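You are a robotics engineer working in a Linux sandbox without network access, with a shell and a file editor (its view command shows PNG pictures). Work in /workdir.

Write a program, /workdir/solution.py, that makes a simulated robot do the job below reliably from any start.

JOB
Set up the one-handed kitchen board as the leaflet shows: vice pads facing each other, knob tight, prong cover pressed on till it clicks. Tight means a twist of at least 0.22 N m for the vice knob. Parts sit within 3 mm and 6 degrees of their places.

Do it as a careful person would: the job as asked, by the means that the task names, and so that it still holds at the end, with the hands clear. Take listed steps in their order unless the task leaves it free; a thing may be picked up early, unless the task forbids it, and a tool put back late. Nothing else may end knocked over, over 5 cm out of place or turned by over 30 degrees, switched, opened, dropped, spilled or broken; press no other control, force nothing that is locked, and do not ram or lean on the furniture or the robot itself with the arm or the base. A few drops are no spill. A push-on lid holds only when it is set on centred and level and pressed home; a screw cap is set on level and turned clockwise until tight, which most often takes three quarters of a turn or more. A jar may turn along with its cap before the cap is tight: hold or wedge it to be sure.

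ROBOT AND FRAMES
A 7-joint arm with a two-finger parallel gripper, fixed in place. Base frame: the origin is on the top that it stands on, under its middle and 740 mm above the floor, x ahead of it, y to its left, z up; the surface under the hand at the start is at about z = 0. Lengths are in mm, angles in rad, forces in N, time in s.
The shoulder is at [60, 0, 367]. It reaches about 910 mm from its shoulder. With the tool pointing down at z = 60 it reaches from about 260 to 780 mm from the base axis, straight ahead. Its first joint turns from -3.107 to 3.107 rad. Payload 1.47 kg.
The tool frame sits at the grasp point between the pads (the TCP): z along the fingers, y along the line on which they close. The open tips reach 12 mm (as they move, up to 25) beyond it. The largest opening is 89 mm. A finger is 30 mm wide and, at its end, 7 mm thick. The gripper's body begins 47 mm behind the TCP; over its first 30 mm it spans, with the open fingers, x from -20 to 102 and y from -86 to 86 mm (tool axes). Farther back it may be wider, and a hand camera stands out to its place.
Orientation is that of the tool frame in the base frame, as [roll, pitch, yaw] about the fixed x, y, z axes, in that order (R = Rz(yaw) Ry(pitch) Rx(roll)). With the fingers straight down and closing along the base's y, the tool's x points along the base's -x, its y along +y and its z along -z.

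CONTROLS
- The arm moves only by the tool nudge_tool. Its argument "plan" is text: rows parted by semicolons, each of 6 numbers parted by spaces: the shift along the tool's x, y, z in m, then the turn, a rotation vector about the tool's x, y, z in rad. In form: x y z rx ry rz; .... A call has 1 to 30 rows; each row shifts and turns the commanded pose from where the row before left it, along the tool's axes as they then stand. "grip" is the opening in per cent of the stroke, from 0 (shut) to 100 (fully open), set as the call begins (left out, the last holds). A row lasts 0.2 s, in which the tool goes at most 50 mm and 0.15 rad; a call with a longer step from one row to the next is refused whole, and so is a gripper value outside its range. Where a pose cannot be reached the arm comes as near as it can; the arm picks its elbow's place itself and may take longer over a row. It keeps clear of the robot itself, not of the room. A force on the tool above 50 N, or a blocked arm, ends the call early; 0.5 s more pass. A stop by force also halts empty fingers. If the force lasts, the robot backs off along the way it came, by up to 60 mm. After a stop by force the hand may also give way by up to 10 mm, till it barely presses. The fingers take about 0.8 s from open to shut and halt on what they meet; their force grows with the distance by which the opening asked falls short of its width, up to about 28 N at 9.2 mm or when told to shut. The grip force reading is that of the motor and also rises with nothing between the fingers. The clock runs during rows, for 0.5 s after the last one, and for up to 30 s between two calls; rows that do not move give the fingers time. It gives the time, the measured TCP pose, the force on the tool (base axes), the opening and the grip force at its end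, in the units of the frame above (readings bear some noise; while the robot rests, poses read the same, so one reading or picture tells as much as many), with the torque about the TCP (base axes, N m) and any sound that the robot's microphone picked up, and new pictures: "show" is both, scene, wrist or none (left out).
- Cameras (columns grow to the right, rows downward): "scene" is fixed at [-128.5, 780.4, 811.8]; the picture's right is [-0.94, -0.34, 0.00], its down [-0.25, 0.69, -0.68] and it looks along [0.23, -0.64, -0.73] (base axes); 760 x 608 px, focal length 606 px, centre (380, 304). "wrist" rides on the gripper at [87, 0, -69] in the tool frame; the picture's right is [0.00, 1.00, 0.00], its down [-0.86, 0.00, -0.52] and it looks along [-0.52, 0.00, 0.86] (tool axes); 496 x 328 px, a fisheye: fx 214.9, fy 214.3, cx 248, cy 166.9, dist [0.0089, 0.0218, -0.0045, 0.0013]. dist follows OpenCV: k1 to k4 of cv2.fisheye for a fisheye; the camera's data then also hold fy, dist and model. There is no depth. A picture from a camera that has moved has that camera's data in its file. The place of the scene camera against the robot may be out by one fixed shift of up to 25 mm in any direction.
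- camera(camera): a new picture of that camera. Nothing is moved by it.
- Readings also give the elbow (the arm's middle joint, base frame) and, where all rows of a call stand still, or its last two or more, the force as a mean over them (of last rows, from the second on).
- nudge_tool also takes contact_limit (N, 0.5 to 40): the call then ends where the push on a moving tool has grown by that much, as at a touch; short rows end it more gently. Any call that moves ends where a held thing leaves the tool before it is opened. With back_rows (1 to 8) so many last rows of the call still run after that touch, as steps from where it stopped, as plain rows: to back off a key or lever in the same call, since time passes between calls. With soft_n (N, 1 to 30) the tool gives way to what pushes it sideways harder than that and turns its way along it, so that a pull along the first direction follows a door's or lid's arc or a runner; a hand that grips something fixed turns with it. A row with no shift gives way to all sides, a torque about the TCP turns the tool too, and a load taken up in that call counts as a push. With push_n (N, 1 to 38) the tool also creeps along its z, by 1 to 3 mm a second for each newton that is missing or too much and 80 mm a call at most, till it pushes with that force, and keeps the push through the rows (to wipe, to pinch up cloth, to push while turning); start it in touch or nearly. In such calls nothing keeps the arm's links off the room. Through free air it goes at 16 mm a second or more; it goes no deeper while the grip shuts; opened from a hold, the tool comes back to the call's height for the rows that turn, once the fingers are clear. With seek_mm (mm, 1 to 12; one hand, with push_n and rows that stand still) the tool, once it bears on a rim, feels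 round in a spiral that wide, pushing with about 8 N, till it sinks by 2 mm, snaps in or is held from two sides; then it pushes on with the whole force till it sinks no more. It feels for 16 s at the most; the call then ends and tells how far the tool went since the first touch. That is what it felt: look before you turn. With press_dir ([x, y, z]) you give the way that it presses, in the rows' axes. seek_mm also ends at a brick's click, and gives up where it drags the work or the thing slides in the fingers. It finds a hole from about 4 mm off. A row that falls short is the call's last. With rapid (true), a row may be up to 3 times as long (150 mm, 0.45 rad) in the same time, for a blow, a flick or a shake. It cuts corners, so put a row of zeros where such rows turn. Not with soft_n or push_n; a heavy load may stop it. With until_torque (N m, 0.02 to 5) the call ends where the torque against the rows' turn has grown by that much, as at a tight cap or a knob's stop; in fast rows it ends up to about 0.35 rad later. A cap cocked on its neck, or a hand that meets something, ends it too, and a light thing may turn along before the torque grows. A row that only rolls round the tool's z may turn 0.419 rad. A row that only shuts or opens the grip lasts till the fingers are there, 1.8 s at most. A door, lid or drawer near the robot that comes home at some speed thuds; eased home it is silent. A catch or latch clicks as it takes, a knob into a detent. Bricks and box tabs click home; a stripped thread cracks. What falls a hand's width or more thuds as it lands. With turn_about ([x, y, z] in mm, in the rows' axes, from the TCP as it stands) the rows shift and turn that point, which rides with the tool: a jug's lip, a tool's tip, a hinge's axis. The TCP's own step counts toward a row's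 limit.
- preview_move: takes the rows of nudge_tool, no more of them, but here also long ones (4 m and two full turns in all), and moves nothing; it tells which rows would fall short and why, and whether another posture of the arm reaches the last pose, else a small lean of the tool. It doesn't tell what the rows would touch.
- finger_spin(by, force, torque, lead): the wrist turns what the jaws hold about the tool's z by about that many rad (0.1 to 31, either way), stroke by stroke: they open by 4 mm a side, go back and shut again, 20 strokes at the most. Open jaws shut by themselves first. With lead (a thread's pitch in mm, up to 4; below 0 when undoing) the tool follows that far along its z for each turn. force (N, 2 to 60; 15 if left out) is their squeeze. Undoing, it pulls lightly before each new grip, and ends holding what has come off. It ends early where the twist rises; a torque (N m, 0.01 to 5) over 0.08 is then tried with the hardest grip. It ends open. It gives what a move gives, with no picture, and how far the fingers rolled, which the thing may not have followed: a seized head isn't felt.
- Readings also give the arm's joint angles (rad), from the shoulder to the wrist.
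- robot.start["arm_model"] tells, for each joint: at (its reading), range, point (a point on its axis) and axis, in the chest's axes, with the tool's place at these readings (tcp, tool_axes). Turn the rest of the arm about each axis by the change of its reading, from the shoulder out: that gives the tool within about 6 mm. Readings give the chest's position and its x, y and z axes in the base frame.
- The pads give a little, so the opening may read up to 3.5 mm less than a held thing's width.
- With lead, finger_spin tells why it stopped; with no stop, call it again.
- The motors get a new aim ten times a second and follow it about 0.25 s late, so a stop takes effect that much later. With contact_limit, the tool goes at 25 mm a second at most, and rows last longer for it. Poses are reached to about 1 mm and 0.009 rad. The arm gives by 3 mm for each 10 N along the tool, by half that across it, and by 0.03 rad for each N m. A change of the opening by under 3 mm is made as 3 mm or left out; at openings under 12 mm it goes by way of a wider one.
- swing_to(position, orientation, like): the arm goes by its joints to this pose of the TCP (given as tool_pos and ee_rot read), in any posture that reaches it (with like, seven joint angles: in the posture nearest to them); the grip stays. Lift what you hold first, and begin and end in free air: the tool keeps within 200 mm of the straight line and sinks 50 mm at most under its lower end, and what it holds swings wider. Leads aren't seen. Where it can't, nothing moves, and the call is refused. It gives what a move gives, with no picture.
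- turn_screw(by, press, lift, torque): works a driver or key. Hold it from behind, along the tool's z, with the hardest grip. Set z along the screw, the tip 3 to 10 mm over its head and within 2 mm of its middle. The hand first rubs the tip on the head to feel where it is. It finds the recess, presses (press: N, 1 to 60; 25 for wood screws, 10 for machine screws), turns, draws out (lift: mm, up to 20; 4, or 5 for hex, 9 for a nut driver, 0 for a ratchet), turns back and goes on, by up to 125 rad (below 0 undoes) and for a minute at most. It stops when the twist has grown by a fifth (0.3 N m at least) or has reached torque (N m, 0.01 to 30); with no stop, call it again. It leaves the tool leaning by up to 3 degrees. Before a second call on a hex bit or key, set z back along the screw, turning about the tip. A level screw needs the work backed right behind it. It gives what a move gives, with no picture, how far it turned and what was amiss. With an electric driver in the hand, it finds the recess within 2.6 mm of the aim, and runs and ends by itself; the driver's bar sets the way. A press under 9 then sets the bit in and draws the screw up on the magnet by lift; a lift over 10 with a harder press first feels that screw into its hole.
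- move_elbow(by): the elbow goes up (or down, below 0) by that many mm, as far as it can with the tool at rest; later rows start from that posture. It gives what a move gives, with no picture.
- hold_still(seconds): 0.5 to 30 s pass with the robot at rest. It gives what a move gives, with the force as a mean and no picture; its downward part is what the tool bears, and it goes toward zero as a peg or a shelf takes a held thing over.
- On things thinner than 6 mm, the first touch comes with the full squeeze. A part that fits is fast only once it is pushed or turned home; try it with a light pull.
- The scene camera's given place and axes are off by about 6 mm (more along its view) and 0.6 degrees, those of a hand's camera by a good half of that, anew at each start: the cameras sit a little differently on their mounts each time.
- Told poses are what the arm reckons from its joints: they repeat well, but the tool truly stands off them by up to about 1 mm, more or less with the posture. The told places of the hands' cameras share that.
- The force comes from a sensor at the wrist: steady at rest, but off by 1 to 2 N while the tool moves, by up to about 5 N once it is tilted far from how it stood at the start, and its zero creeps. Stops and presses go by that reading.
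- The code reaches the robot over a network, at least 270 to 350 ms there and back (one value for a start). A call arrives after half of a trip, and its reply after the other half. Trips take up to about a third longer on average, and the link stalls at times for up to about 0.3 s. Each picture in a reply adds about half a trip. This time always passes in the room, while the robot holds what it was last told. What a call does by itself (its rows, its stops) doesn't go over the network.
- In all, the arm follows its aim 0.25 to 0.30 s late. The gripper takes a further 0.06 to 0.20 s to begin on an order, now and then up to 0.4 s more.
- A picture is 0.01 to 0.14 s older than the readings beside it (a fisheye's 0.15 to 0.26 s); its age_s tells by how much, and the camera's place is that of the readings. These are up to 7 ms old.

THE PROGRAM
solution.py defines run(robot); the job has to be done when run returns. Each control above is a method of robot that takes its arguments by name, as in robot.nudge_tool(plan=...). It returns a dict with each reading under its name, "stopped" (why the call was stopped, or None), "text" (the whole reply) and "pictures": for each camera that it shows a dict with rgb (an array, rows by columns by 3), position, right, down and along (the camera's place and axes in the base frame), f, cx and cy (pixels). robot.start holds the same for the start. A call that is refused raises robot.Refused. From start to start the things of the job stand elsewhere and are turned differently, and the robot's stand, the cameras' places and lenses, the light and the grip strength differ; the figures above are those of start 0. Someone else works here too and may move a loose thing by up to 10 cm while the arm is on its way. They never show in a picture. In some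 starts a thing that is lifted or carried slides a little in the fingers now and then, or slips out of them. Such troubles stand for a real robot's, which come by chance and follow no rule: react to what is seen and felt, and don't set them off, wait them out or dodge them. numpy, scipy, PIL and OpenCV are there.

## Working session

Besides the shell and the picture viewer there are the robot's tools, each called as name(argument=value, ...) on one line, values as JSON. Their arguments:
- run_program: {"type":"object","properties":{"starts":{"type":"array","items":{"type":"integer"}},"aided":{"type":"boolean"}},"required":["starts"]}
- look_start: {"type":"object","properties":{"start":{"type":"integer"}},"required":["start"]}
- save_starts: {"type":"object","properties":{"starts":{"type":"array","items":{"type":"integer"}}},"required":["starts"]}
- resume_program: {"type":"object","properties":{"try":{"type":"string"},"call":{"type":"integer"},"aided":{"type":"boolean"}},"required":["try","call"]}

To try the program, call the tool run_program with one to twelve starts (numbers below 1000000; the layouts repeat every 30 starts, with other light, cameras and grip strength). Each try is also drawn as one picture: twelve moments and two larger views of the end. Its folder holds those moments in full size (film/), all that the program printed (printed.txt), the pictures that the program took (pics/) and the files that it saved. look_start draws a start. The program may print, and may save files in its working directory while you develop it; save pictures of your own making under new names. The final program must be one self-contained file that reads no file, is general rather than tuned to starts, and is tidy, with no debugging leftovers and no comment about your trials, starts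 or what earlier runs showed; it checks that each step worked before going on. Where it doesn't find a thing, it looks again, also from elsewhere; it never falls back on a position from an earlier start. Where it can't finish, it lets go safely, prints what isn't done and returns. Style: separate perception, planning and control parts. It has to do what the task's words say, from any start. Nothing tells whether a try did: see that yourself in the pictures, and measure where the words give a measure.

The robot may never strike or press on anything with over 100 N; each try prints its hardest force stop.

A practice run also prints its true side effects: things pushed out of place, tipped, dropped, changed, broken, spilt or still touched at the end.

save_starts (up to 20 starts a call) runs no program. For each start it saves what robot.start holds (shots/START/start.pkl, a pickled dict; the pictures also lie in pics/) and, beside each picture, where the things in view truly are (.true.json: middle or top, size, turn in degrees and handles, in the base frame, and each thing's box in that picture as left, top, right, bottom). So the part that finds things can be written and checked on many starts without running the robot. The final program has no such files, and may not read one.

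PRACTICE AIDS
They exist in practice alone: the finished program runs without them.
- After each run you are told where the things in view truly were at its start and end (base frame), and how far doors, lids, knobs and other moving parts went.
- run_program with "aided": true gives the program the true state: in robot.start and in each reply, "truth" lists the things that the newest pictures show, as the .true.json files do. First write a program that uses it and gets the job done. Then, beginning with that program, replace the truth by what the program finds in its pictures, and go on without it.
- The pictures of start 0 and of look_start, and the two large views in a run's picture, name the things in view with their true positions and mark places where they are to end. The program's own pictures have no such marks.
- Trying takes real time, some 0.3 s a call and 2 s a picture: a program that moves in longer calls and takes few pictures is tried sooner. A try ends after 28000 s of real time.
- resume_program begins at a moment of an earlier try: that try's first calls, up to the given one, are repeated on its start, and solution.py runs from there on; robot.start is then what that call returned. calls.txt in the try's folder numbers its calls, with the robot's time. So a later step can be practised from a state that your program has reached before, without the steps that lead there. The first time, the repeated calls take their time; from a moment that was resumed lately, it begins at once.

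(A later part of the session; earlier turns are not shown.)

View /workdir/v/sc1.png

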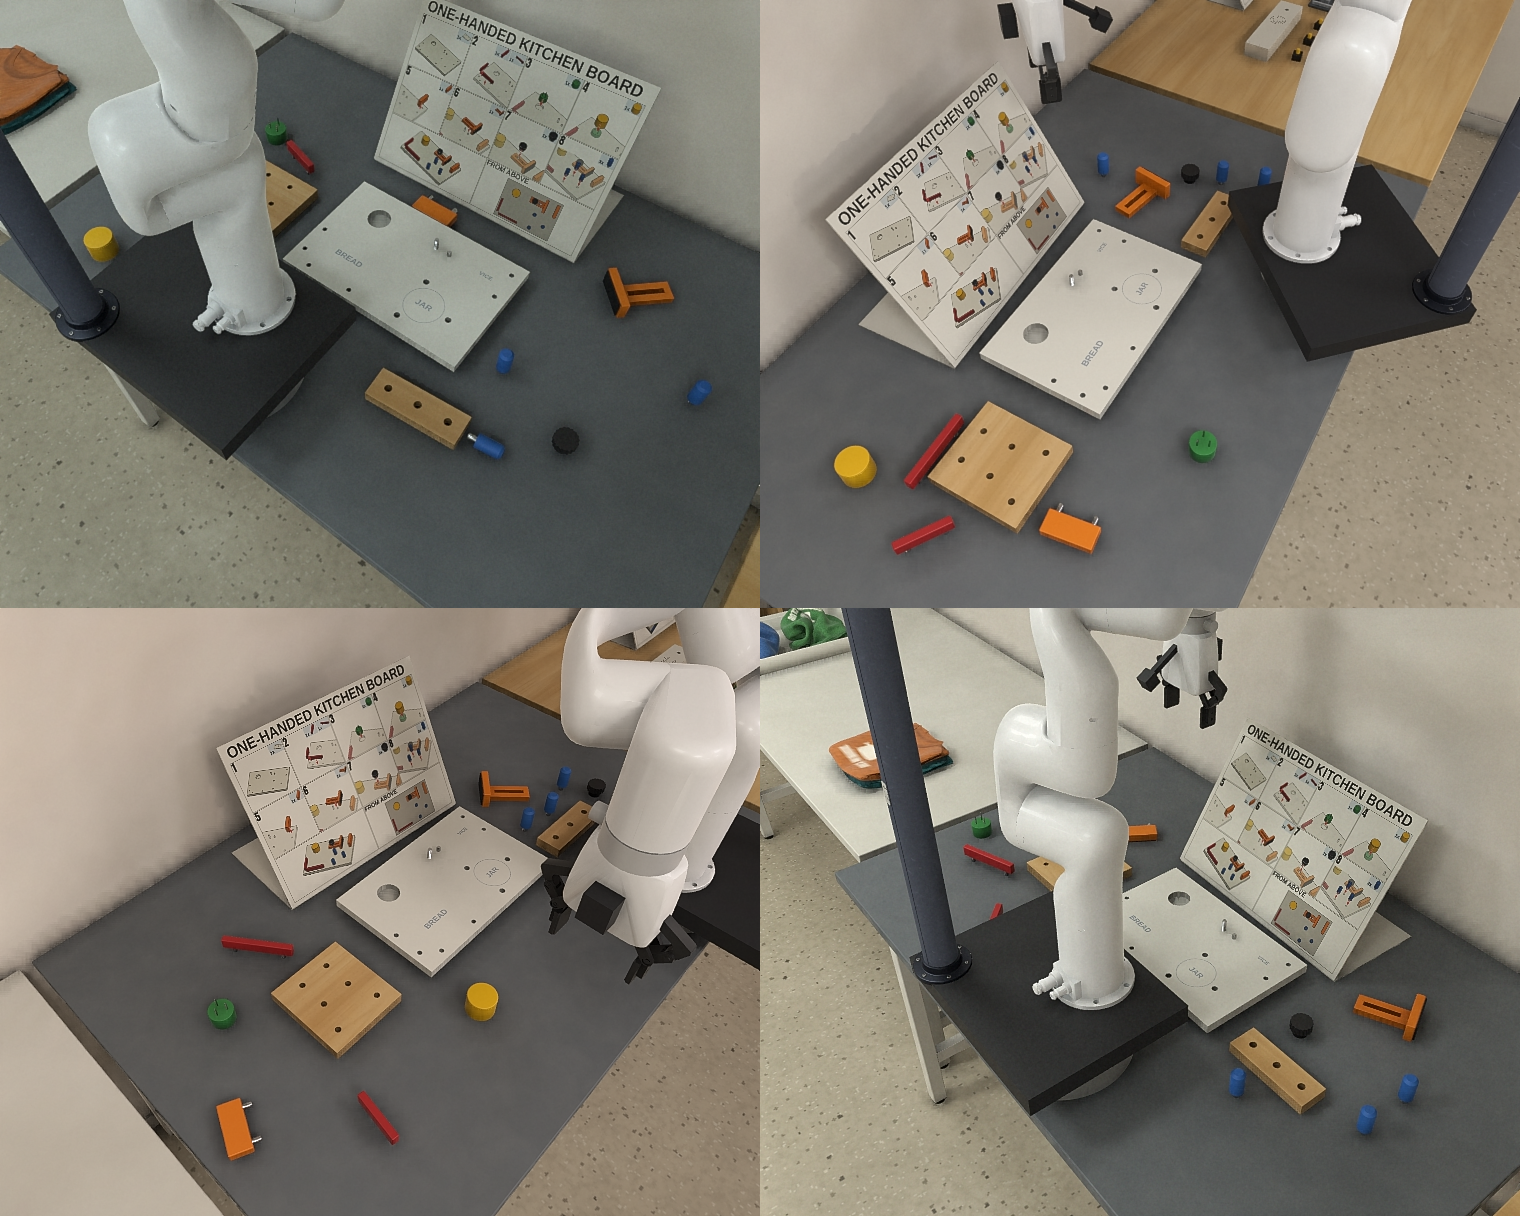

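View /workdir/v/sc2.png

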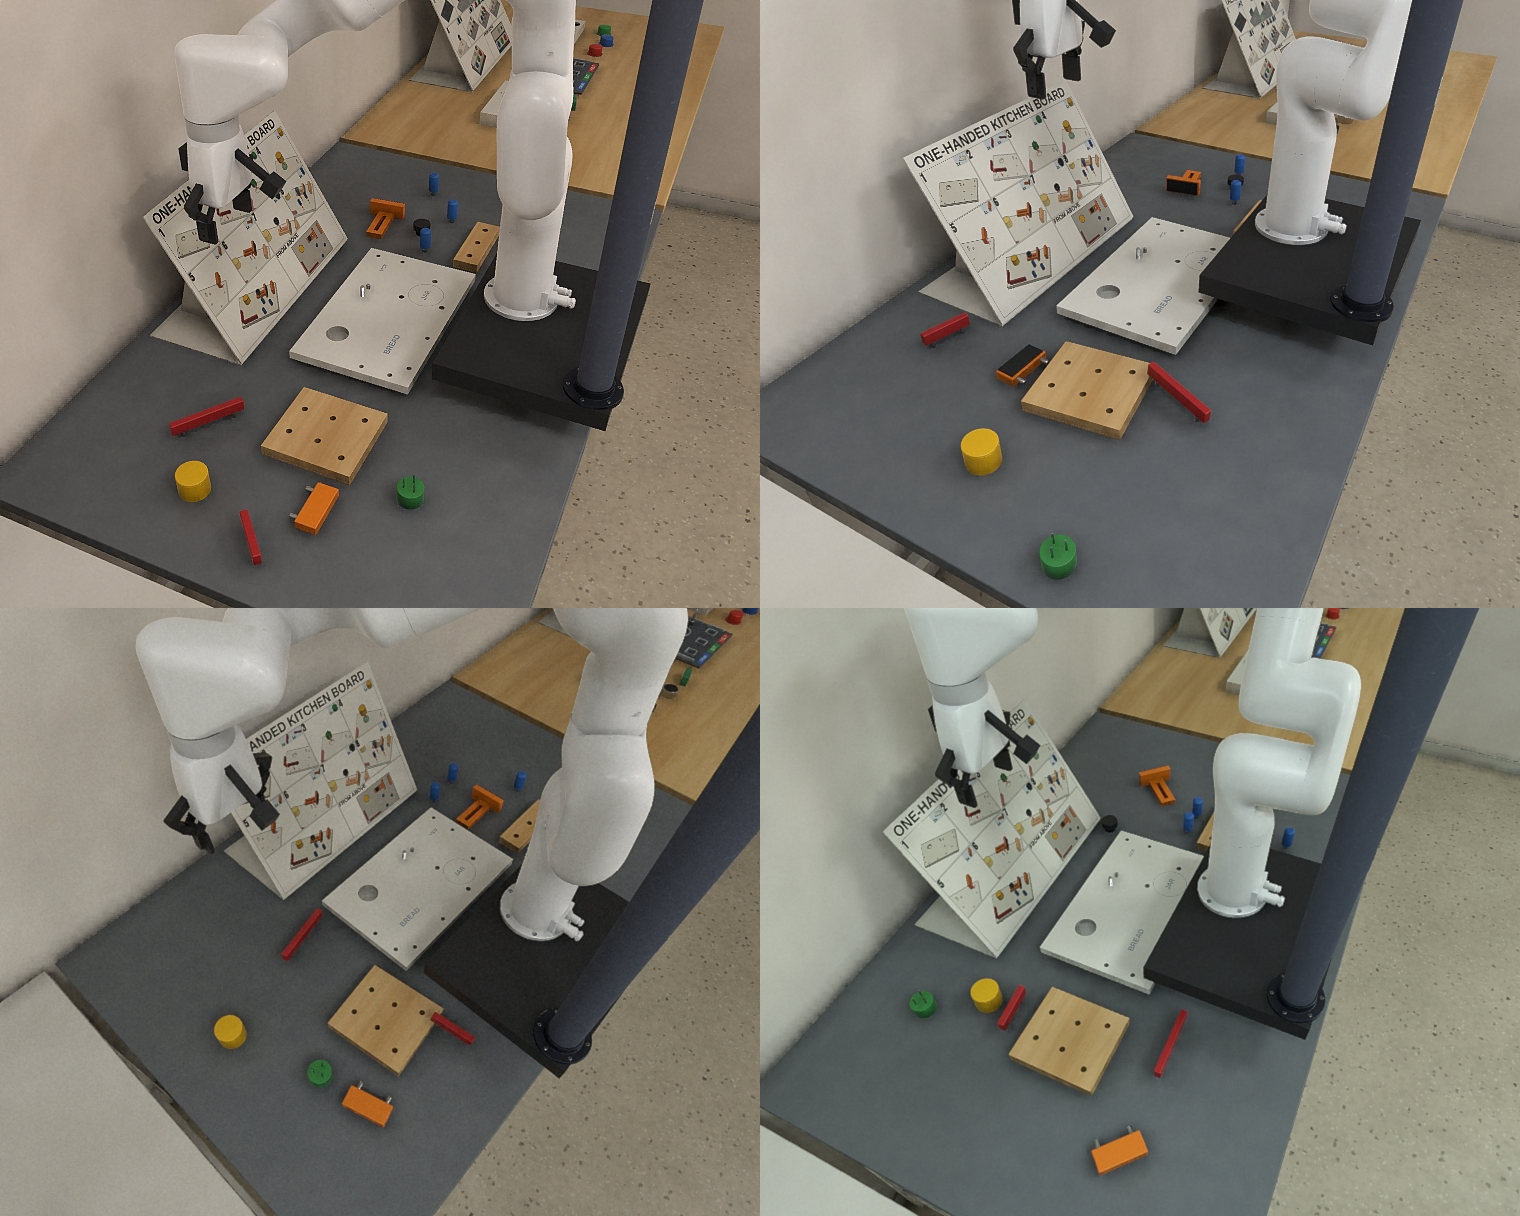

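```bash
cd /workdir; cat > tab.py <<'E'
import json,glob,pickle
import numpy as np, cv2
short={'long bread guard':'LG','short bread guard':'SG','prong holder':'PH','fixed vice jaw':'FJ','sliding vice jaw':'SJ','jar peg':'P','prong cover':'PC','vice knob':'K','parts block':'blk','one-handed kitchen board':'B','leaflet':'L'}
col={'LG':(0,0,255),'SG':(0,0,180),'PH':(0,160,0),'FJ':(0,128,255),'SJ':(0,100,200),'P':(255,0,0),'PC':(0,220,220),'K':(0,0,0),'blk':(100,150,200),'B':(128,128,128),'L':(200,0,200)}
tiles=[]
for i in range(30):
    t=json.load(open(f'shots/{i}/pics/000_scene.true.json'))['things']
    t2=json.load(open(f'shots/{i}/pics/000_wrist.true.json'))['things']
    s=pickle.load(open(f'shots/{i}/start.pkl','rb'))
    seen=set(); out=[]
    im=np.full((300,480,3),255,np.uint8)
    P=lambda p:(int(240-p[1]/3.6),int(240-p[0]/3.6))
    cv2.circle(im,P((0,0)),int(780/3.6),(200,200,200));cv2.circle(im,P((0,0)),int(260/3.6),(200,200,200));cv2.circle(im,P((0,0)),int(65/3.6),(0,0,0))
    for x in t+t2:
        k=(x['name'],tuple(x['centre']))
        if k in seen: continue
        seen.add(k)
        n=short.get(x['name'],x['name'])
        c=x['centre']
        out.append(f"{n}({c[0]:.0f},{c[1]:.0f},{x['yaw']:.0f}"+(f" T{x['tilt']} z{x['foot_top_z']}" if x['tilt'] or x['foot_top_z'][0]!=0 else '').replace(' T90 z[0.0, 19.0]','')+")")
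        a=np.radians(x['yaw']); u=np.array([np.cos(a),np.sin(a)]); v=np.array([-u[1],u[0]])
        sx,sy=x['size'][:2]
        if x['tilt']>80: sy=x['size'][2]
        pts=np.array([P(np.array(c[:2])+u*sx/2*a+v*sy/2*b) for a,b in[(1,1),(1,-1),(-1,-1),(-1,1)]])
        cv2.polylines(im,[pts],True,col.get(n,(0,0,0)),1 if n in('L','B','blk') else 2)
    cv2.drawMarker(im,P(s['tool_pos']),(0,0,0))
    cv2.putText(im,str(i),(5,25),0,0.9,(0,0,0),2); cv2.rectangle(im,(0,0),(479,299),(0,0,0))
    tiles.append(im)
    print(i,'tcp',[round(a) for a in s['tool_pos']],' '.join(out))
for k in range(2):
    cv2.imwrite(f'v/lay{k}.png',np.vstack([np.hstack(tiles[15*k+3*r:15*k+3*r+3]) for r in range(5)]))
E
python3 tab.py
```

```text
0 tcp [247, 291, 277] LG(17,284,-58) SG(77,408,-53) PH(219,472,-157) FJ(427,376,93) SJ(282,-291,80) P(318,-382,-17) P(5,-276,-101) P(309,-176,95) PC(129,540,157) K(367,-194,4) blk(215,340,-90) B(240,40,-90) L(503,92,-91)
1 tcp [446, 122, 303] LG(2,488,-79) SG(257,543,-52) PH(351,471,172) FJ(477,369,132) SJ(310,-172,71) P(458,-199,94) P(169,-318,44) P(397,-269,-155) PC(17,371,-110) K(253,-368,30) L(484,77,-87) B(240,90,-90)
2 tcp [444, -129, 285] LG(379,5,32 T5 z[-1.0, 40.0]) SG(261,164,37) PH(252,235,85) FJ(101,-168,168) SJ(304,-561,140) P(175,-552,-109 T90 z[-2.0, 25.0]) P(197,-793,-55) P(126,-695,117) PC(515,107,57) K(434,-554,88) L(542,-287,-88) B(290,-310,-90) blk(262,40,-96)
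3 tcp [518, 130, 256] LG(86,563,-45) SG(38,358,-167) PH(223,666,-167) FJ(435,461,146) SJ(459,-111,-58) P(369,-23,115) P(144,-263,-106) P(320,-66,80) PC(293,615,-162) K(276,-261,-155) L(569,190,-90) B(290,190,-90)
4 tcp [397, 172, 359] LG(222,409,102) SG(383,197,72) PH(410,283,34) FJ(432,-75,-91) SJ(483,-439,133) P(231,-335,-54) P(111,-380,7 T90 z[-5.0, 27.0]) P(354,-585,-179) PC(24,334,51) K(179,-467,118) blk(265,190,-90) L(573,-112,-90)
5 tcp [422, -249, 302] LG(692,190,-133) SG(719,310,-168) PH(320,282,-80) FJ(527,346,144) SJ(266,-251,-145) P(98,-255,-98) P(315,-336,60) P(27,-216,-56) PC(803,184,-86) K(154,-281,101) L(582,-176,-132) B(410,0,-135) blk(156,-148,-135)
6 tcp [461, 40, 304] LG(616,-425,-56) SG(689,-79,-99) PH(734,-368,173) FJ(826,-210,65) SJ(4,-373,-48) P(-9,-272,-105) P(61,-279,7) P(-94,-298,-62) PC(444,-92,-122) K(-130,-239,-57) blk(590,-265,180)
7 tcp [465, 262, 314] LG(136,461,-71) SG(50,293,45) PH(184,575,80) FJ(431,369,-33) SJ(437,-272,-65) P(237,-395,-103) P(324,-396,4) P(141,-239,-24) PC(367,459,-82) K(302,-212,-34) L(532,37,-92) blk(265,340,-90) B(290,40,-90)
8 tcp [486, 223, 280] LG(446,393,-127) SG(267,561,-46) PH(99,397,53) FJ(218,473,-89) SJ(432,-253,-85) P(298,-324,140) P(375,-413,-125) P(311,-198,-75) PC(396,509,-15) K(342,-257,-45) L(569,40,-90) blk(265,340,-90) B(290,40,-90)
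9 tcp [431, 154, 341] LG(87,393,-21 T5 z[-1.0, 40.0]) SG(474,440,72) PH(94,681,1) FJ(321,439,-95) SJ(371,-248,99) P(284,-341,-109) P(243,-211,-134) P(109,-246,-40) PC(264,606,-54) K(269,-280,180) L(506,158,-92) B(240,140,-90)
10 tcp [416, 335, 341] LG(375,287,102) SG(46,247,9 T7 z[-1.0, 41.0]) PH(161,451,77) FJ(69,430,-164) SJ(328,-204,-90) P(423,-171,9) P(300,-329,-133) P(430,-246,-52) PC(326,505,121) L(569,40,-90) blk(146,303,-83)
11 tcp [443, 132, 323] LG(58,284,-89) SG(330,336,-85) PH(478,391,-148) FJ(65,466,-133) SJ(337,-315,-45) P(225,-264,-126) P(15,-250,-9) P(225,-210,21) PC(386,332,171) K(389,-150,83) L(519,40,-90) B(240,40,-90) blk(215,340,-90)
12 tcp [391, -8, 347] LG(537,310,147) SG(579,24,148) PH(301,215,21) FJ(694,242,-94) SJ(170,-346,165) P(50,-176,52) P(184,-226,-148) P(248,-453,-16) PC(610,351,-169) B(339,-71,-135) L(606,-170,-135) blk(534,159,-135)
13 tcp [386, 311, 302] LG(216,598,119) SG(387,384,116 T90 z[0.0, 12.0]) PH(72,267,-63) FJ(443,486,56) SJ(396,-218,83) P(314,-111,29) P(421,-130,97) PC(62,485,24) K(286,-213,2) blk(287,364,-86) B(290,90,-90) L(565,61,-90)
14 tcp [186, 324, 305] LG(392,412,154 T4 z[-1.0, 40.0]) SG(159,527,119) PH(406,493,-37) FJ(35,303,-117) SJ(317,-166,-130) P(50,-244,-76) P(431,-136,104) P(290,-303,113) PC(342,604,107) K(478,-261,-43) blk(265,390,-90) B(290,90,-90)
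15 tcp [291, 395, 308] LG(152,607,15) SG(128,429,-64) PH(519,579,-38) FJ(161,711,163) SJ(391,-61,-99) P(477,-162,-12) P(331,-166,-120) PC(291,637,-149) K(311,-42,-88) blk(265,490,-90) B(290,190,-90) L(564,215,-93)
16 tcp [462, 34, 276] LG(109,344,12 T4 z[-1.0, 41.0]) SG(453,422,-57) PH(231,530,50) FJ(43,467,-163) SJ(403,-262,143) P(63,-273,169) P(166,-457,161) P(230,-361,0) PC(31,241,-63) K(246,-190,81) L(480,121,-87) B(240,40,-90)
17 tcp [292, 391, 260] LG(476,382,62) SG(806,155,160) PH(788,339,5) FJ(623,392,-30) SJ(65,-265,162) P(200,60,-172) P(176,-250,84) P(369,-254,-70) PC(657,183,48) K(350,-186,82) blk(581,282,-136) B(410,71,-135)
18 tcp [404, -226, 339] LG(286,179,31) SG(544,314,-64) PH(387,303,-59) FJ(613,148,-164) SJ(78,-399,75) P(348,-269,-161) P(241,-375,139) PC(588,-59,32) K(137,-307,96) L(468,-342,-136) B(269,-141,-135)
19 tcp [123, 486, 280] LG(126,421,136 T6 z[-1.0, 41.0]) SG(449,478,128) PH(105,266,100) FJ(133,654,137) SJ(390,-205,119) P(430,25,-99) P(286,-115,34) PC(379,646,-3) K(384,-101,-109) blk(241,442,-94)
20 tcp [217, 339, 270] LG(437,173,89) SG(362,397,62 T90 z[0.0, 12.0]) PH(469,419,142) FJ(300,549,-169) SJ(439,-263,141) P(211,-276,-144 T90 z[-4.0, 26.0]) P(428,-25,-8) P(412,-142,-104) PC(54,428,111) K(269,-159,112) blk(259,368,-82) B(290,90,-90)
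21 tcp [415, 335, 327] LG(214,401,165 T90 z[0.0, 12.0]) SG(91,546,-141) PH(398,439,-145) FJ(397,558,71) SJ(522,-238,110) P(401,-45,164) P(226,-229,-29) P(335,-140,61) PC(345,681,-95) K(299,-30,-103) L(561,183,-91) B(290,190,-90) blk(265,490,-90)
22 tcp [210, 357, 271] LG(149,361,-100 T90 z[0.0, 12.0]) SG(426,385,14) PH(292,582,-123) FJ(401,622,150) SJ(401,-219,-75) P(309,-232,-39) P(320,-142,-30) PC(513,465,126) K(403,-339,61) blk(256,361,-84) B(290,90,-90) L(540,131,-97)
23 tcp [458, 63, 291] LG(385,372,99) SG(385,555,-94) PH(243,542,2) FJ(164,396,-85) SJ(405,-254,71) P(151,-253,-137) P(405,-384,-146) P(284,-249,-25) PC(69,306,-117) K(365,-140,61) L(553,86,-90) B(290,90,-90) blk(266,357,-98)
24 tcp [367, 284, 267] LG(157,559,171) SG(319,424,82) PH(399,367,-157) FJ(78,368,89) SJ(448,-307,10) P(329,-125,74) P(51,-266,35) P(406,-171,-154) PC(521,485,123) K(315,-224,51) L(542,89,-83) blk(189,356,-94) B(290,90,-90)
25 tcp [443, 35, 356] LG(211,93,-94) SG(608,35,-168) PH(545,240,-9) FJ(306,222,-58) SJ(124,-501,-68) P(46,-376,-21) P(196,-383,-145) P(-136,-268,-89) PC(653,183,-100) K(18,-596,42) blk(463,89,-135) B(269,-141,-135)
26 tcp [413, 339, 337] LG(67,312,-135) SG(205,543,43) PH(402,361,23) FJ(483,454,99) SJ(429,-308,141) P(296,-218,73) P(139,-264,-48) P(202,-422,87) PC(334,599,69) K(439,-177,-58) L(555,137,-88) blk(265,390,-90) B(290,90,-90)
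27 tcp [121, 461, 277] LG(353,388,73) SG(-37,397,-73) PH(212,621,155) FJ(405,524,-86) SJ(383,-243,-76) P(331,-104,-103) P(479,-74,74) P(273,-73,175) PC(315,564,56) blk(215,440,-90) B(240,140,-90)
28 tcp [160, 461, 321] LG(25,303,53) SG(319,509,155) PH(125,546,175) FJ(408,365,-150) SJ(350,-214,29) P(103,-326,4) P(427,-97,86) P(510,-204,-43) PC(109,448,-127) K(368,-367,-79) blk(265,340,-90)
29 tcp [186, -403, 344] LG(267,242,15) SG(509,258,112) PH(449,221,-153) FJ(558,-113,-111) SJ(90,-554,-155) P(-177,-504,-175) P(42,-475,0) P(-117,-301,0) PC(607,119,-169) K(-47,-550,34) L(394,-341,-135) B(198,-212,-135) blk(-56,-361,-135)
```

View /workdir/v/lay0.png

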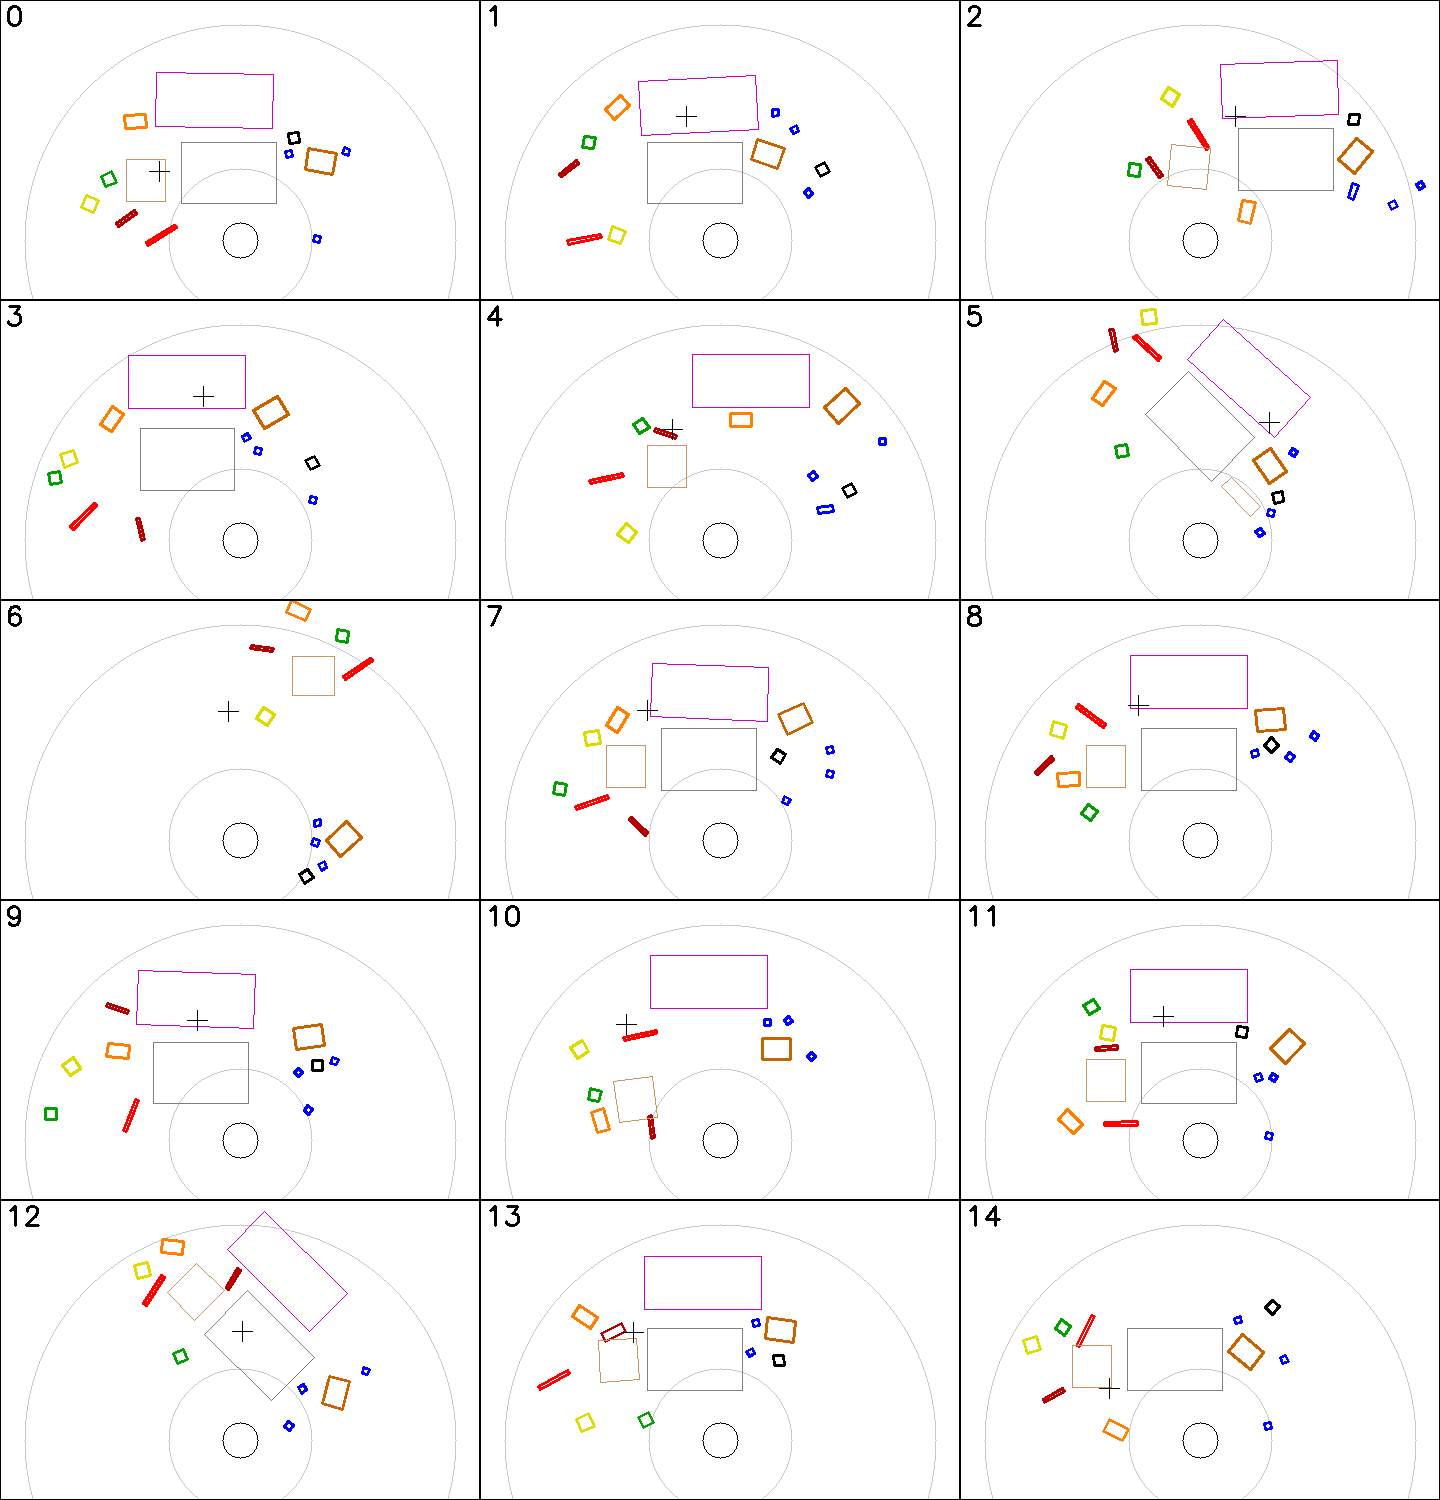

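View /workdir/v/lay1.png

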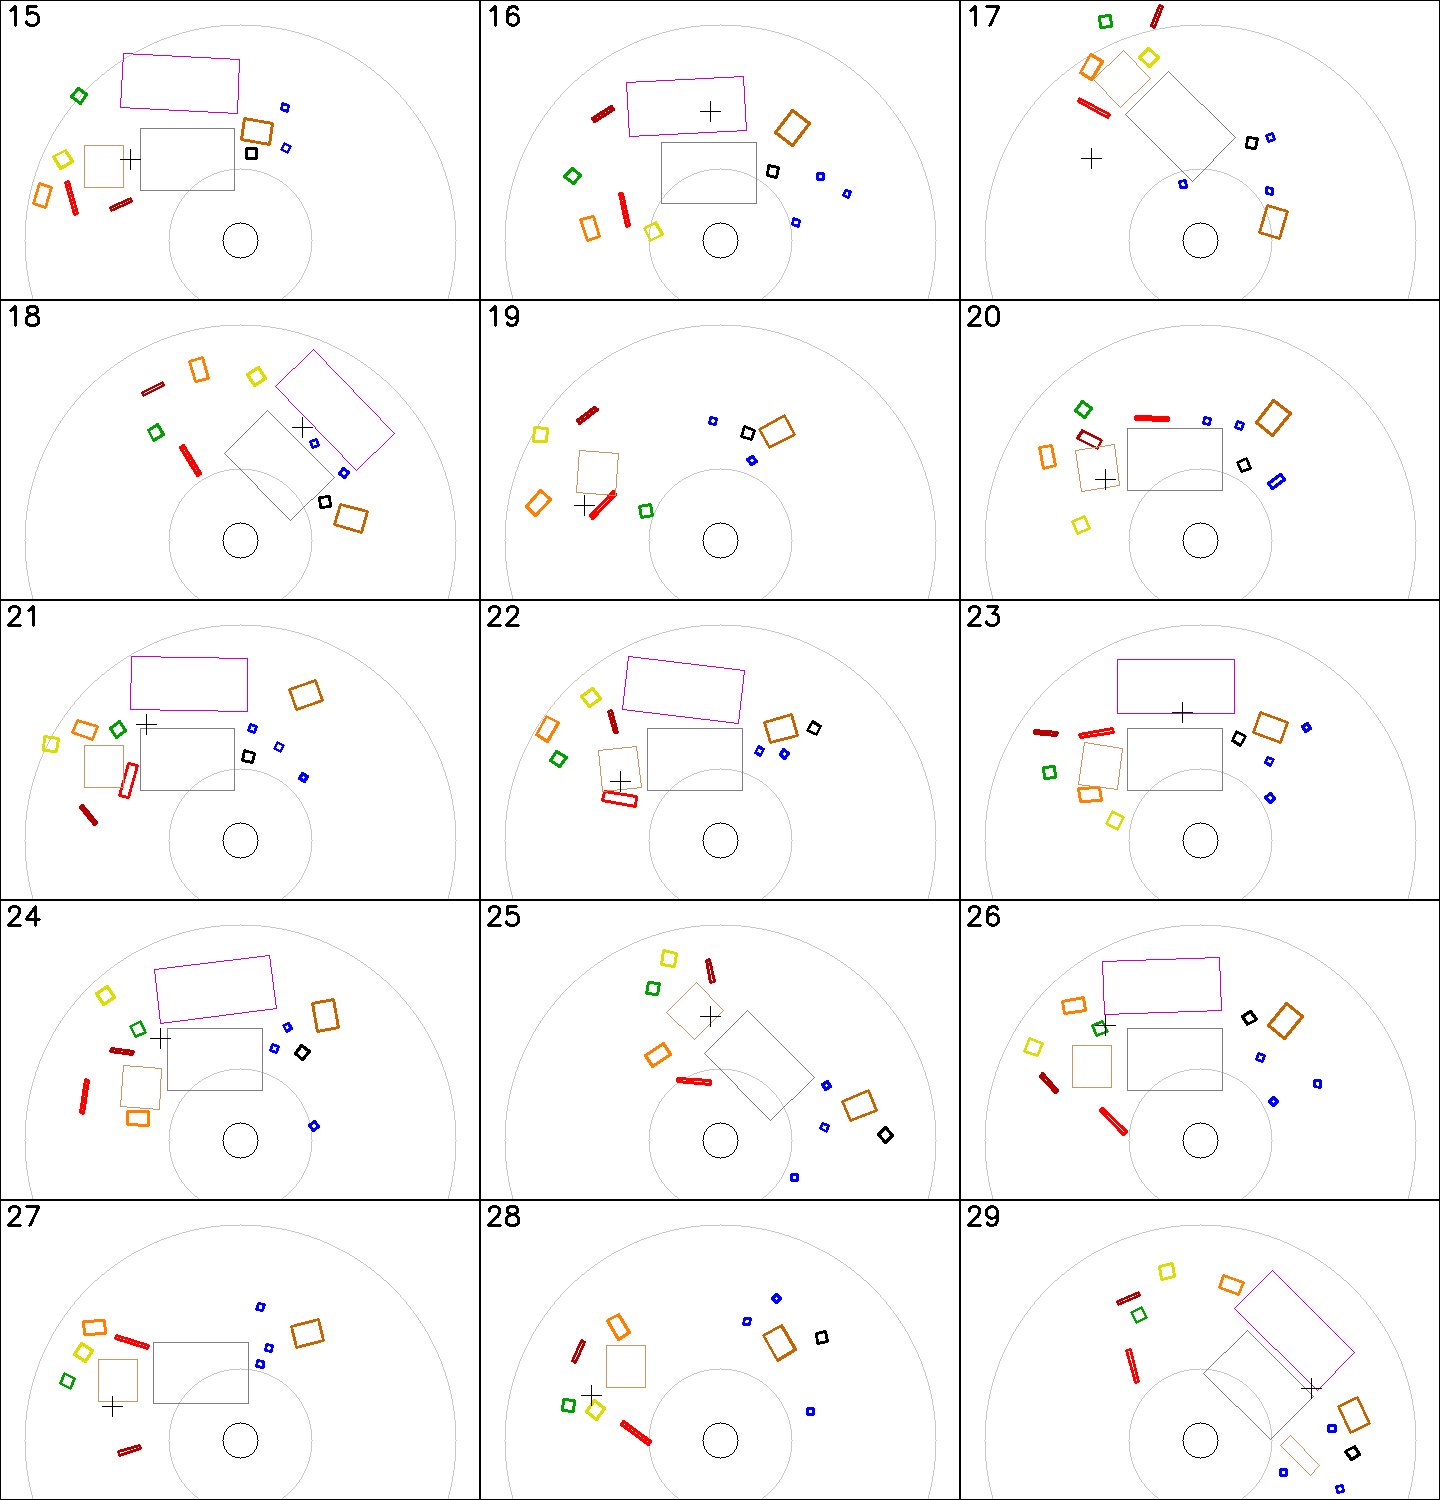

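```bash
cd /workdir; cat > base0.py <<'E'
import numpy as np, pickle, cv2
from scipy.spatial.transform import Rotation as Rot
def pose(r): return np.array(r['tool_pos'],float), Rot.from_euler('xyz',r['ee_rot']).as_matrix()
def down(yaw,pitch=0.0):
    # camera on the side opposite to heading 'yaw'; pitch leans the fingers toward the heading
    return Rot.from_euler('z',yaw).as_matrix()@Rot.from_euler('y',-pitch).as_matrix()@np.diag([-1.,1,-1])
class A:
    def __init__(s,robot): s.rb=robot; s.r=robot.start; s.n=0
    def rows(s,p,R,step=40,rs=0.14):
        p0,R0=pose(s.r); rv=Rot.from_matrix(R0.T@R).as_rotvec()
        n=int(max(1,np.ceil(np.linalg.norm(p-p0)/step),np.ceil(np.linalg.norm(rv)/rs)))
        out=[];Rc=R0
        for i in range(n):
            d=Rc.T@(p-p0)/n/1000
            out.append(' '.join('%.6f'%v for v in [*d,*(rv/n)])); Rc=Rc@Rot.from_rotvec(rv/n).as_matrix()
        return ';'.join(out)
    def go(s,p,R,step=40,**k):
        p=np.array(p,float)
        s.r=s.rb.nudge_tool(plan=s.rows(p,R,step),**k)
        q,Q=pose(s.r)
        print('go',p.round(1),'err',(q-p).round(1),Rot.from_matrix(Q@R.T).as_rotvec().round(4),s.r['stopped'],s.r['ft_force'],s.r['grip_width'],s.r['t'])
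        return s.r
    def pic(s,name,cam='wrist'):
        r=s.rb.camera(camera=cam); pickle.dump(r,open(name+'.pkl','wb')); return r
E
cat base0.py > solution.py; cat >> solution.py <<'E'
def run(robot):
    a=A(robot)
    CAM=np.array([87,0,-69.])
    lean=np.radians(27)
    nrm=np.array([-np.cos(lean),0,np.sin(lean)]); up=np.array([np.sin(lean),0,np.cos(lean)])
    R=down(0,np.radians(32))
    a.go([300,200,300],down(0))
    a.go([330,200,280],R)
    k=0
    for h,ys in((215,(250,145,40,-65)),(135,(-65,40,145,250)),(70,(195,-15))):
        for y in ys:
            c=np.array([407,y,0])+up*h+nrm*150
            a.go(c-R@CAM,R)
            r=a.pic('leaf%d'%k);k+=1
    print(r['text']); print(r.keys()); print(r.get('truth'))
    print(a.r['text'])
    a.go([330,40,280],R)
E
```

```text
(no output)
```

run_program(starts=[0], aided=true)

```text
start 0: the program ran to its end; ended at 25 s after 23 calls; force stops 0; side effects: none; picture: runs/004_start0/film.png
truly, at the start (base frame, mm): long bread guard middle [17.0, 284.0, 17.0], turned -58.0 degrees; short bread guard middle [77.0, 408.0, 17.0], turned -53.0 degrees; prong holder middle [219.0, 472.0, 23.0], turned -157.0 degrees; fixed vice jaw middle [427.0, 376.0, 10.0], turned 93.0 degrees; sliding vice jaw middle [282.0, -291.0, 17.0], turned 80.0 degrees; jar peg middle [318.0, -382.0, 27.0], turned -17.0 degrees; jar peg middle [5.0, -276.0, 27.0], turned -101.0 degrees; jar peg middle [309.0, -176.0, 27.0], turned 95.0 degrees; prong cover middle [129.0, 540.0, 19.0], turned 157.0 degrees; vice knob middle [367.0, -194.0, 14.0], turned 4.0 degrees; parts block middle [215.0, 340.0, 10.0], turned -90.0 degrees; one-handed kitchen board middle [240.0, 40.0, 26.0], turned -90.0 degrees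; leaflet middle [503.0, 92.0, 133.0], turned -91.0 degrees
truly, at the end (base frame, mm): long bread guard middle [17.0, 284.0, 17.0], turned -58.0 degrees; short bread guard middle [77.0, 408.0, 17.0], turned -53.0 degrees; prong holder middle [219.0, 472.0, 23.0], turned -157.0 degrees; fixed vice jaw middle [427.0, 376.0, 10.0], turned 93.0 degrees; sliding vice jaw middle [282.0, -291.0, 17.0], turned 80.0 degrees; jar peg middle [318.0, -382.0, 27.0], turned -17.0 degrees; jar peg middle [5.0, -276.0, 27.0], turned -101.0 degrees; jar peg middle [309.0, -176.0, 27.0], turned 95.0 degrees; prong cover middle [129.0, 540.0, 19.0], turned 157.0 degrees; vice knob middle [367.0, -194.0, 14.0], turned 4.0 degrees; leaflet middle [503.0, 92.0, 133.0], turned -91.0 degrees; one-handed kitchen board middle [240.0, 40.0, 26.0], turned -90.0 degrees; parts block middle [215.0, 340.0, 10.0], turned -90.0 degrees; parts block middle [165.0, -245.0, 10.0], turned -90.0 degrees
, 33.0], 'yaw': -58.0, 'tilt': 0, 'foot_top_z': [0.0, 33.0]}, {'name': 'short bread guard', 'centre': [77.0, 408.0, 17.0], 'size': [80.0, 12.0, 33.0], 'yaw': -53.0, 'tilt': 0, 'foot_top_z': [0.0, 33.0]}, {'name': 'prong holder', 'centre': [219.0, 472.0, 23.0], 'size': [40.0, 40.0, 45.0], 'yaw': -157.0, 'tilt': 0, 'foot_top_z': [0.0, 45.0]}, {'name': 'fixed vice jaw', 'centre': [427.0, 376.0, 10.0], 'size': [76.0, 19.0, 47.0], 'yaw': 93.0, 'tilt': 90, 'foot_top_z': [0.0, 19.0]}, {'name': 'sliding vice jaw', 'centre': [282.0, -291.0, 17.0], 'size': [101.0, 76.0, 34.0], 'yaw': 80.0, 'tilt': 0, 'foot_top_z': [0.0, 34.0]}, {'name': 'jar peg', 'centre': [318.0, -382.0, 27.0], 'size': [22.0, 22.0, 54.0], 'yaw': -17.0, 'tilt': 0, 'foot_top_z': [0.0, 54.0]}, {'name': 'jar peg', 'centre': [5.0, -276.0, 27.0],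 'size': [22.0, 22.0, 54.0], 'yaw': -101.0, 'tilt': 0, 'foot_top_z': [0.0, 54.0]}, {'name': 'jar peg', 'centre': [309.0, -176.0, 27.0], 'size': [22.0, 22.0, 54.0], 'yaw': 95.0, 'tilt': 0, 'foot_top_z': [0.0, 54.0]}, {'name': 'prong cover', 'centre': [129.0, 540.0, 19.0], 'size': [48.0, 48.0, 37.0], 'yaw': 157.0, 'tilt': 0, 'foot_top_z': [0.0, 37.0]}, {'name': 'vice knob', 'centre': [367.0, -194.0, 14.0], 'size': [36.0, 36.0, 27.0], 'yaw': 4.0, 'tilt': 0, 'foot_top_z': [0.0, 27.0]}, {'name': 'leaflet', 'centre': [503.0, 92.0, 133.0], 'size': [420.0, 193.0, 265.0], 'yaw': -91.0, 'tilt': 0, 'foot_top_z': [0.0, 265.0]}, {'name': 'one-handed kitchen board', 'centre': [240.0, 40.0, 26.0], 'size': [340.0, 220.0, 51.0], 'yaw': -90.0, 'tilt': 0, 'foot_top_z': [0.0, 51.0]}, {'name': 'parts block', 'centre': [215.0, 340.0, 10.0], 'size': [140.0, 150.0, 20.0], 'yaw': -90.0, 'tilt': 0, 'foot_top_z': [0.0, 20.0]}, {'name': 'parts block', 'centre': [165.0, -245.0, 10.0], 'size': [150.0, 50.0, 20.0], 'yaw': -90.0, 'tilt': 0, 'foot_top_z': [0.0, 20.0]}]
t: 22.0
tool_pos: [445.5, 41.8, 175.6]
ee_rot: [3.142, 0.557, 3.138]
ft_force: [0.3, 0.3, 0.3]
moment: [-0.04, 0.06, -0.03]
grip_width: 88.7
gripper_force: 0.0
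joint angles: [-0.942, -0.082, 1.145, 2.951, 0.143, -0.325, -3.065]
elbow: [96.9, 30.2, 660.9]
out of reach, approached as far as the arm can: row 1 (row 1: the arm would meet the robot's body; short by 29.0 mm and 0.0 rad)
joints allow a turn about the tool's z of: [6.283, 0.0]
chest position: [0.1, 0.0, 367.2]
chest axes: [[1.0, 0.0, 0.0], [0.0, 1.0, 0.0], [0.0, 0.0, 1.0]]
go [330.  40. 280.] err [-0.5  0.9 -0.4] [-0.0022 -0.0035  0.0062] None [-0.1, 0.6, 0.3] 88.7 24.6
```

```bash
cd /workdir; ls runs/004_start0 runs/004_start0/pics; cat runs/004_start0/calls.txt | cut -c1-150 | head -8; grep '^go' runs/004_start0/printed.txt; python3 -c "
import cv2,pickle,numpy as np
ims=[]
for k in range(10):
    r=pickle.load(open(f'runs/004_start0/leaf{k}.pkl','rb'))
    ims.append(cv2.resize(r['pictures']['wrist']['rgb'][::-1,::-1,::-1][60:,60:-60],None,fx=2,fy=2,interpolation=cv2.INTER_CUBIC))
cv2.imwrite('v/a.png',np.vstack([np.hstack(ims[0:2]),np.hstack(ims[2:4])]))
cv2.imwrite('v/b.png',np.vstack([np.hstack([ims[7],ims[6]]),np.hstack([ims[5],ims[4]]),np.hstack(ims[8:10])]))
"
```

```text
runs/004_start0:
calls.txt
film
film.png
leaf0.pkl
leaf1.pkl
leaf2.pkl
leaf3.pkl
leaf4.pkl
leaf5.pkl
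leaf6.pkl
leaf7.pkl
leaf8.pkl
leaf9.pkl
pics
printed.txt
solution.py

runs/004_start0/pics:
000_scene.json
000_scene.png
000_wrist.json
000_wrist.png
005_wrist.json
005_wrist.png
007_wrist.json
007_wrist.png
009_wrist.json
009_wrist.png
012_wrist.json
012_wrist.png
014_wrist.json
014_wrist.png
016_wrist.json
016_wrist.png
019_wrist.json
019_wrist.png
021_wrist.json
021_wrist.png
023_wrist.json
023_wrist.png
025_wrist.json
025_wrist.png
1 1.3 s nudge_tool
2 3.2 s nudge_tool
3 5.0 s nudge_tool
4 5.4 s camera
5 7.1 s nudge_tool
6 7.4 s camera
7 9.3 s nudge_tool
8 9.7 s camera
go [300. 200. 300.] err [-0.2 -0.1  0.1] [0.0036 0.002  0.0006] None [-0.2, 0.1, -0.3] 88.7 1.3
go [330. 200. 280.] err [0.5 0.3 0.2] [-0.0014  0.0035 -0.0014] None [0.7, 0.2, 0.0] 88.7 3.2
go [481.3 250.  247.3] err [0.2 0.2 0. ] [-0.003  -0.0015 -0.0035] None [0.2, 0.7, 0.2] 88.7 5.0
go [481.3 145.  247.3] err [-0.1 -0.6  0.4] [-0.0013 -0.0035  0.0067] None [0.7, -0.1, 0.0] 88.7 7.1
go [481.3  40.  247.3] err [-0.2  0.  -0.2] [ 0.0047 -0.0005  0.0024] None [0.2, 0.4, 0.2] 88.7 9.3
go [481.3 -65.  247.3] err [-0.9  0.3 -0.4] [ 0.003   0.0005 -0.0027] None [0.4, 0.1, 0.2] 88.7 11.3
go [445. -65. 176.] err [ 0.7 -1.1  0.6] [-0.0047 -0.0005  0.0006] None [0.2, 0.4, 0.1] 88.7 13.1
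go [445.  40. 176.] err [-0.1  0.5 -0.3] [-0.0013  0.0015 -0.0064] None [0.2, 0.7, 0.0] 88.7 15.6
go [445. 145. 176.] err [   0.5 -103.2   -0.4] [-0.0003  0.0015 -0.0058] None [0.4, 0.4, 0.0] 88.7 17.2
go [445. 250. 176.] err [   0.5 -208.2   -0.4] [-0.0003  0.0015 -0.0038] None [0.5, 0.2, 0.1] 88.7 18.8
go [415.5 195.  118.1] err [  30.  -153.2   57.5] [-0.0003  0.0015 -0.0038] None [0.1, 0.3, 0.2] 88.7 20.4
go [415.5 -15.  118.1] err [30.  56.8 57.5] [-0.0003  0.0015 -0.0038] None [0.3, 0.3, 0.3] 88.7 22.0
go [330.  40. 280.] err [-0.5  0.9 -0.4] [-0.0022 -0.0035  0.0062] None [-0.1, 0.6, 0.3] 88.7 24.6
```

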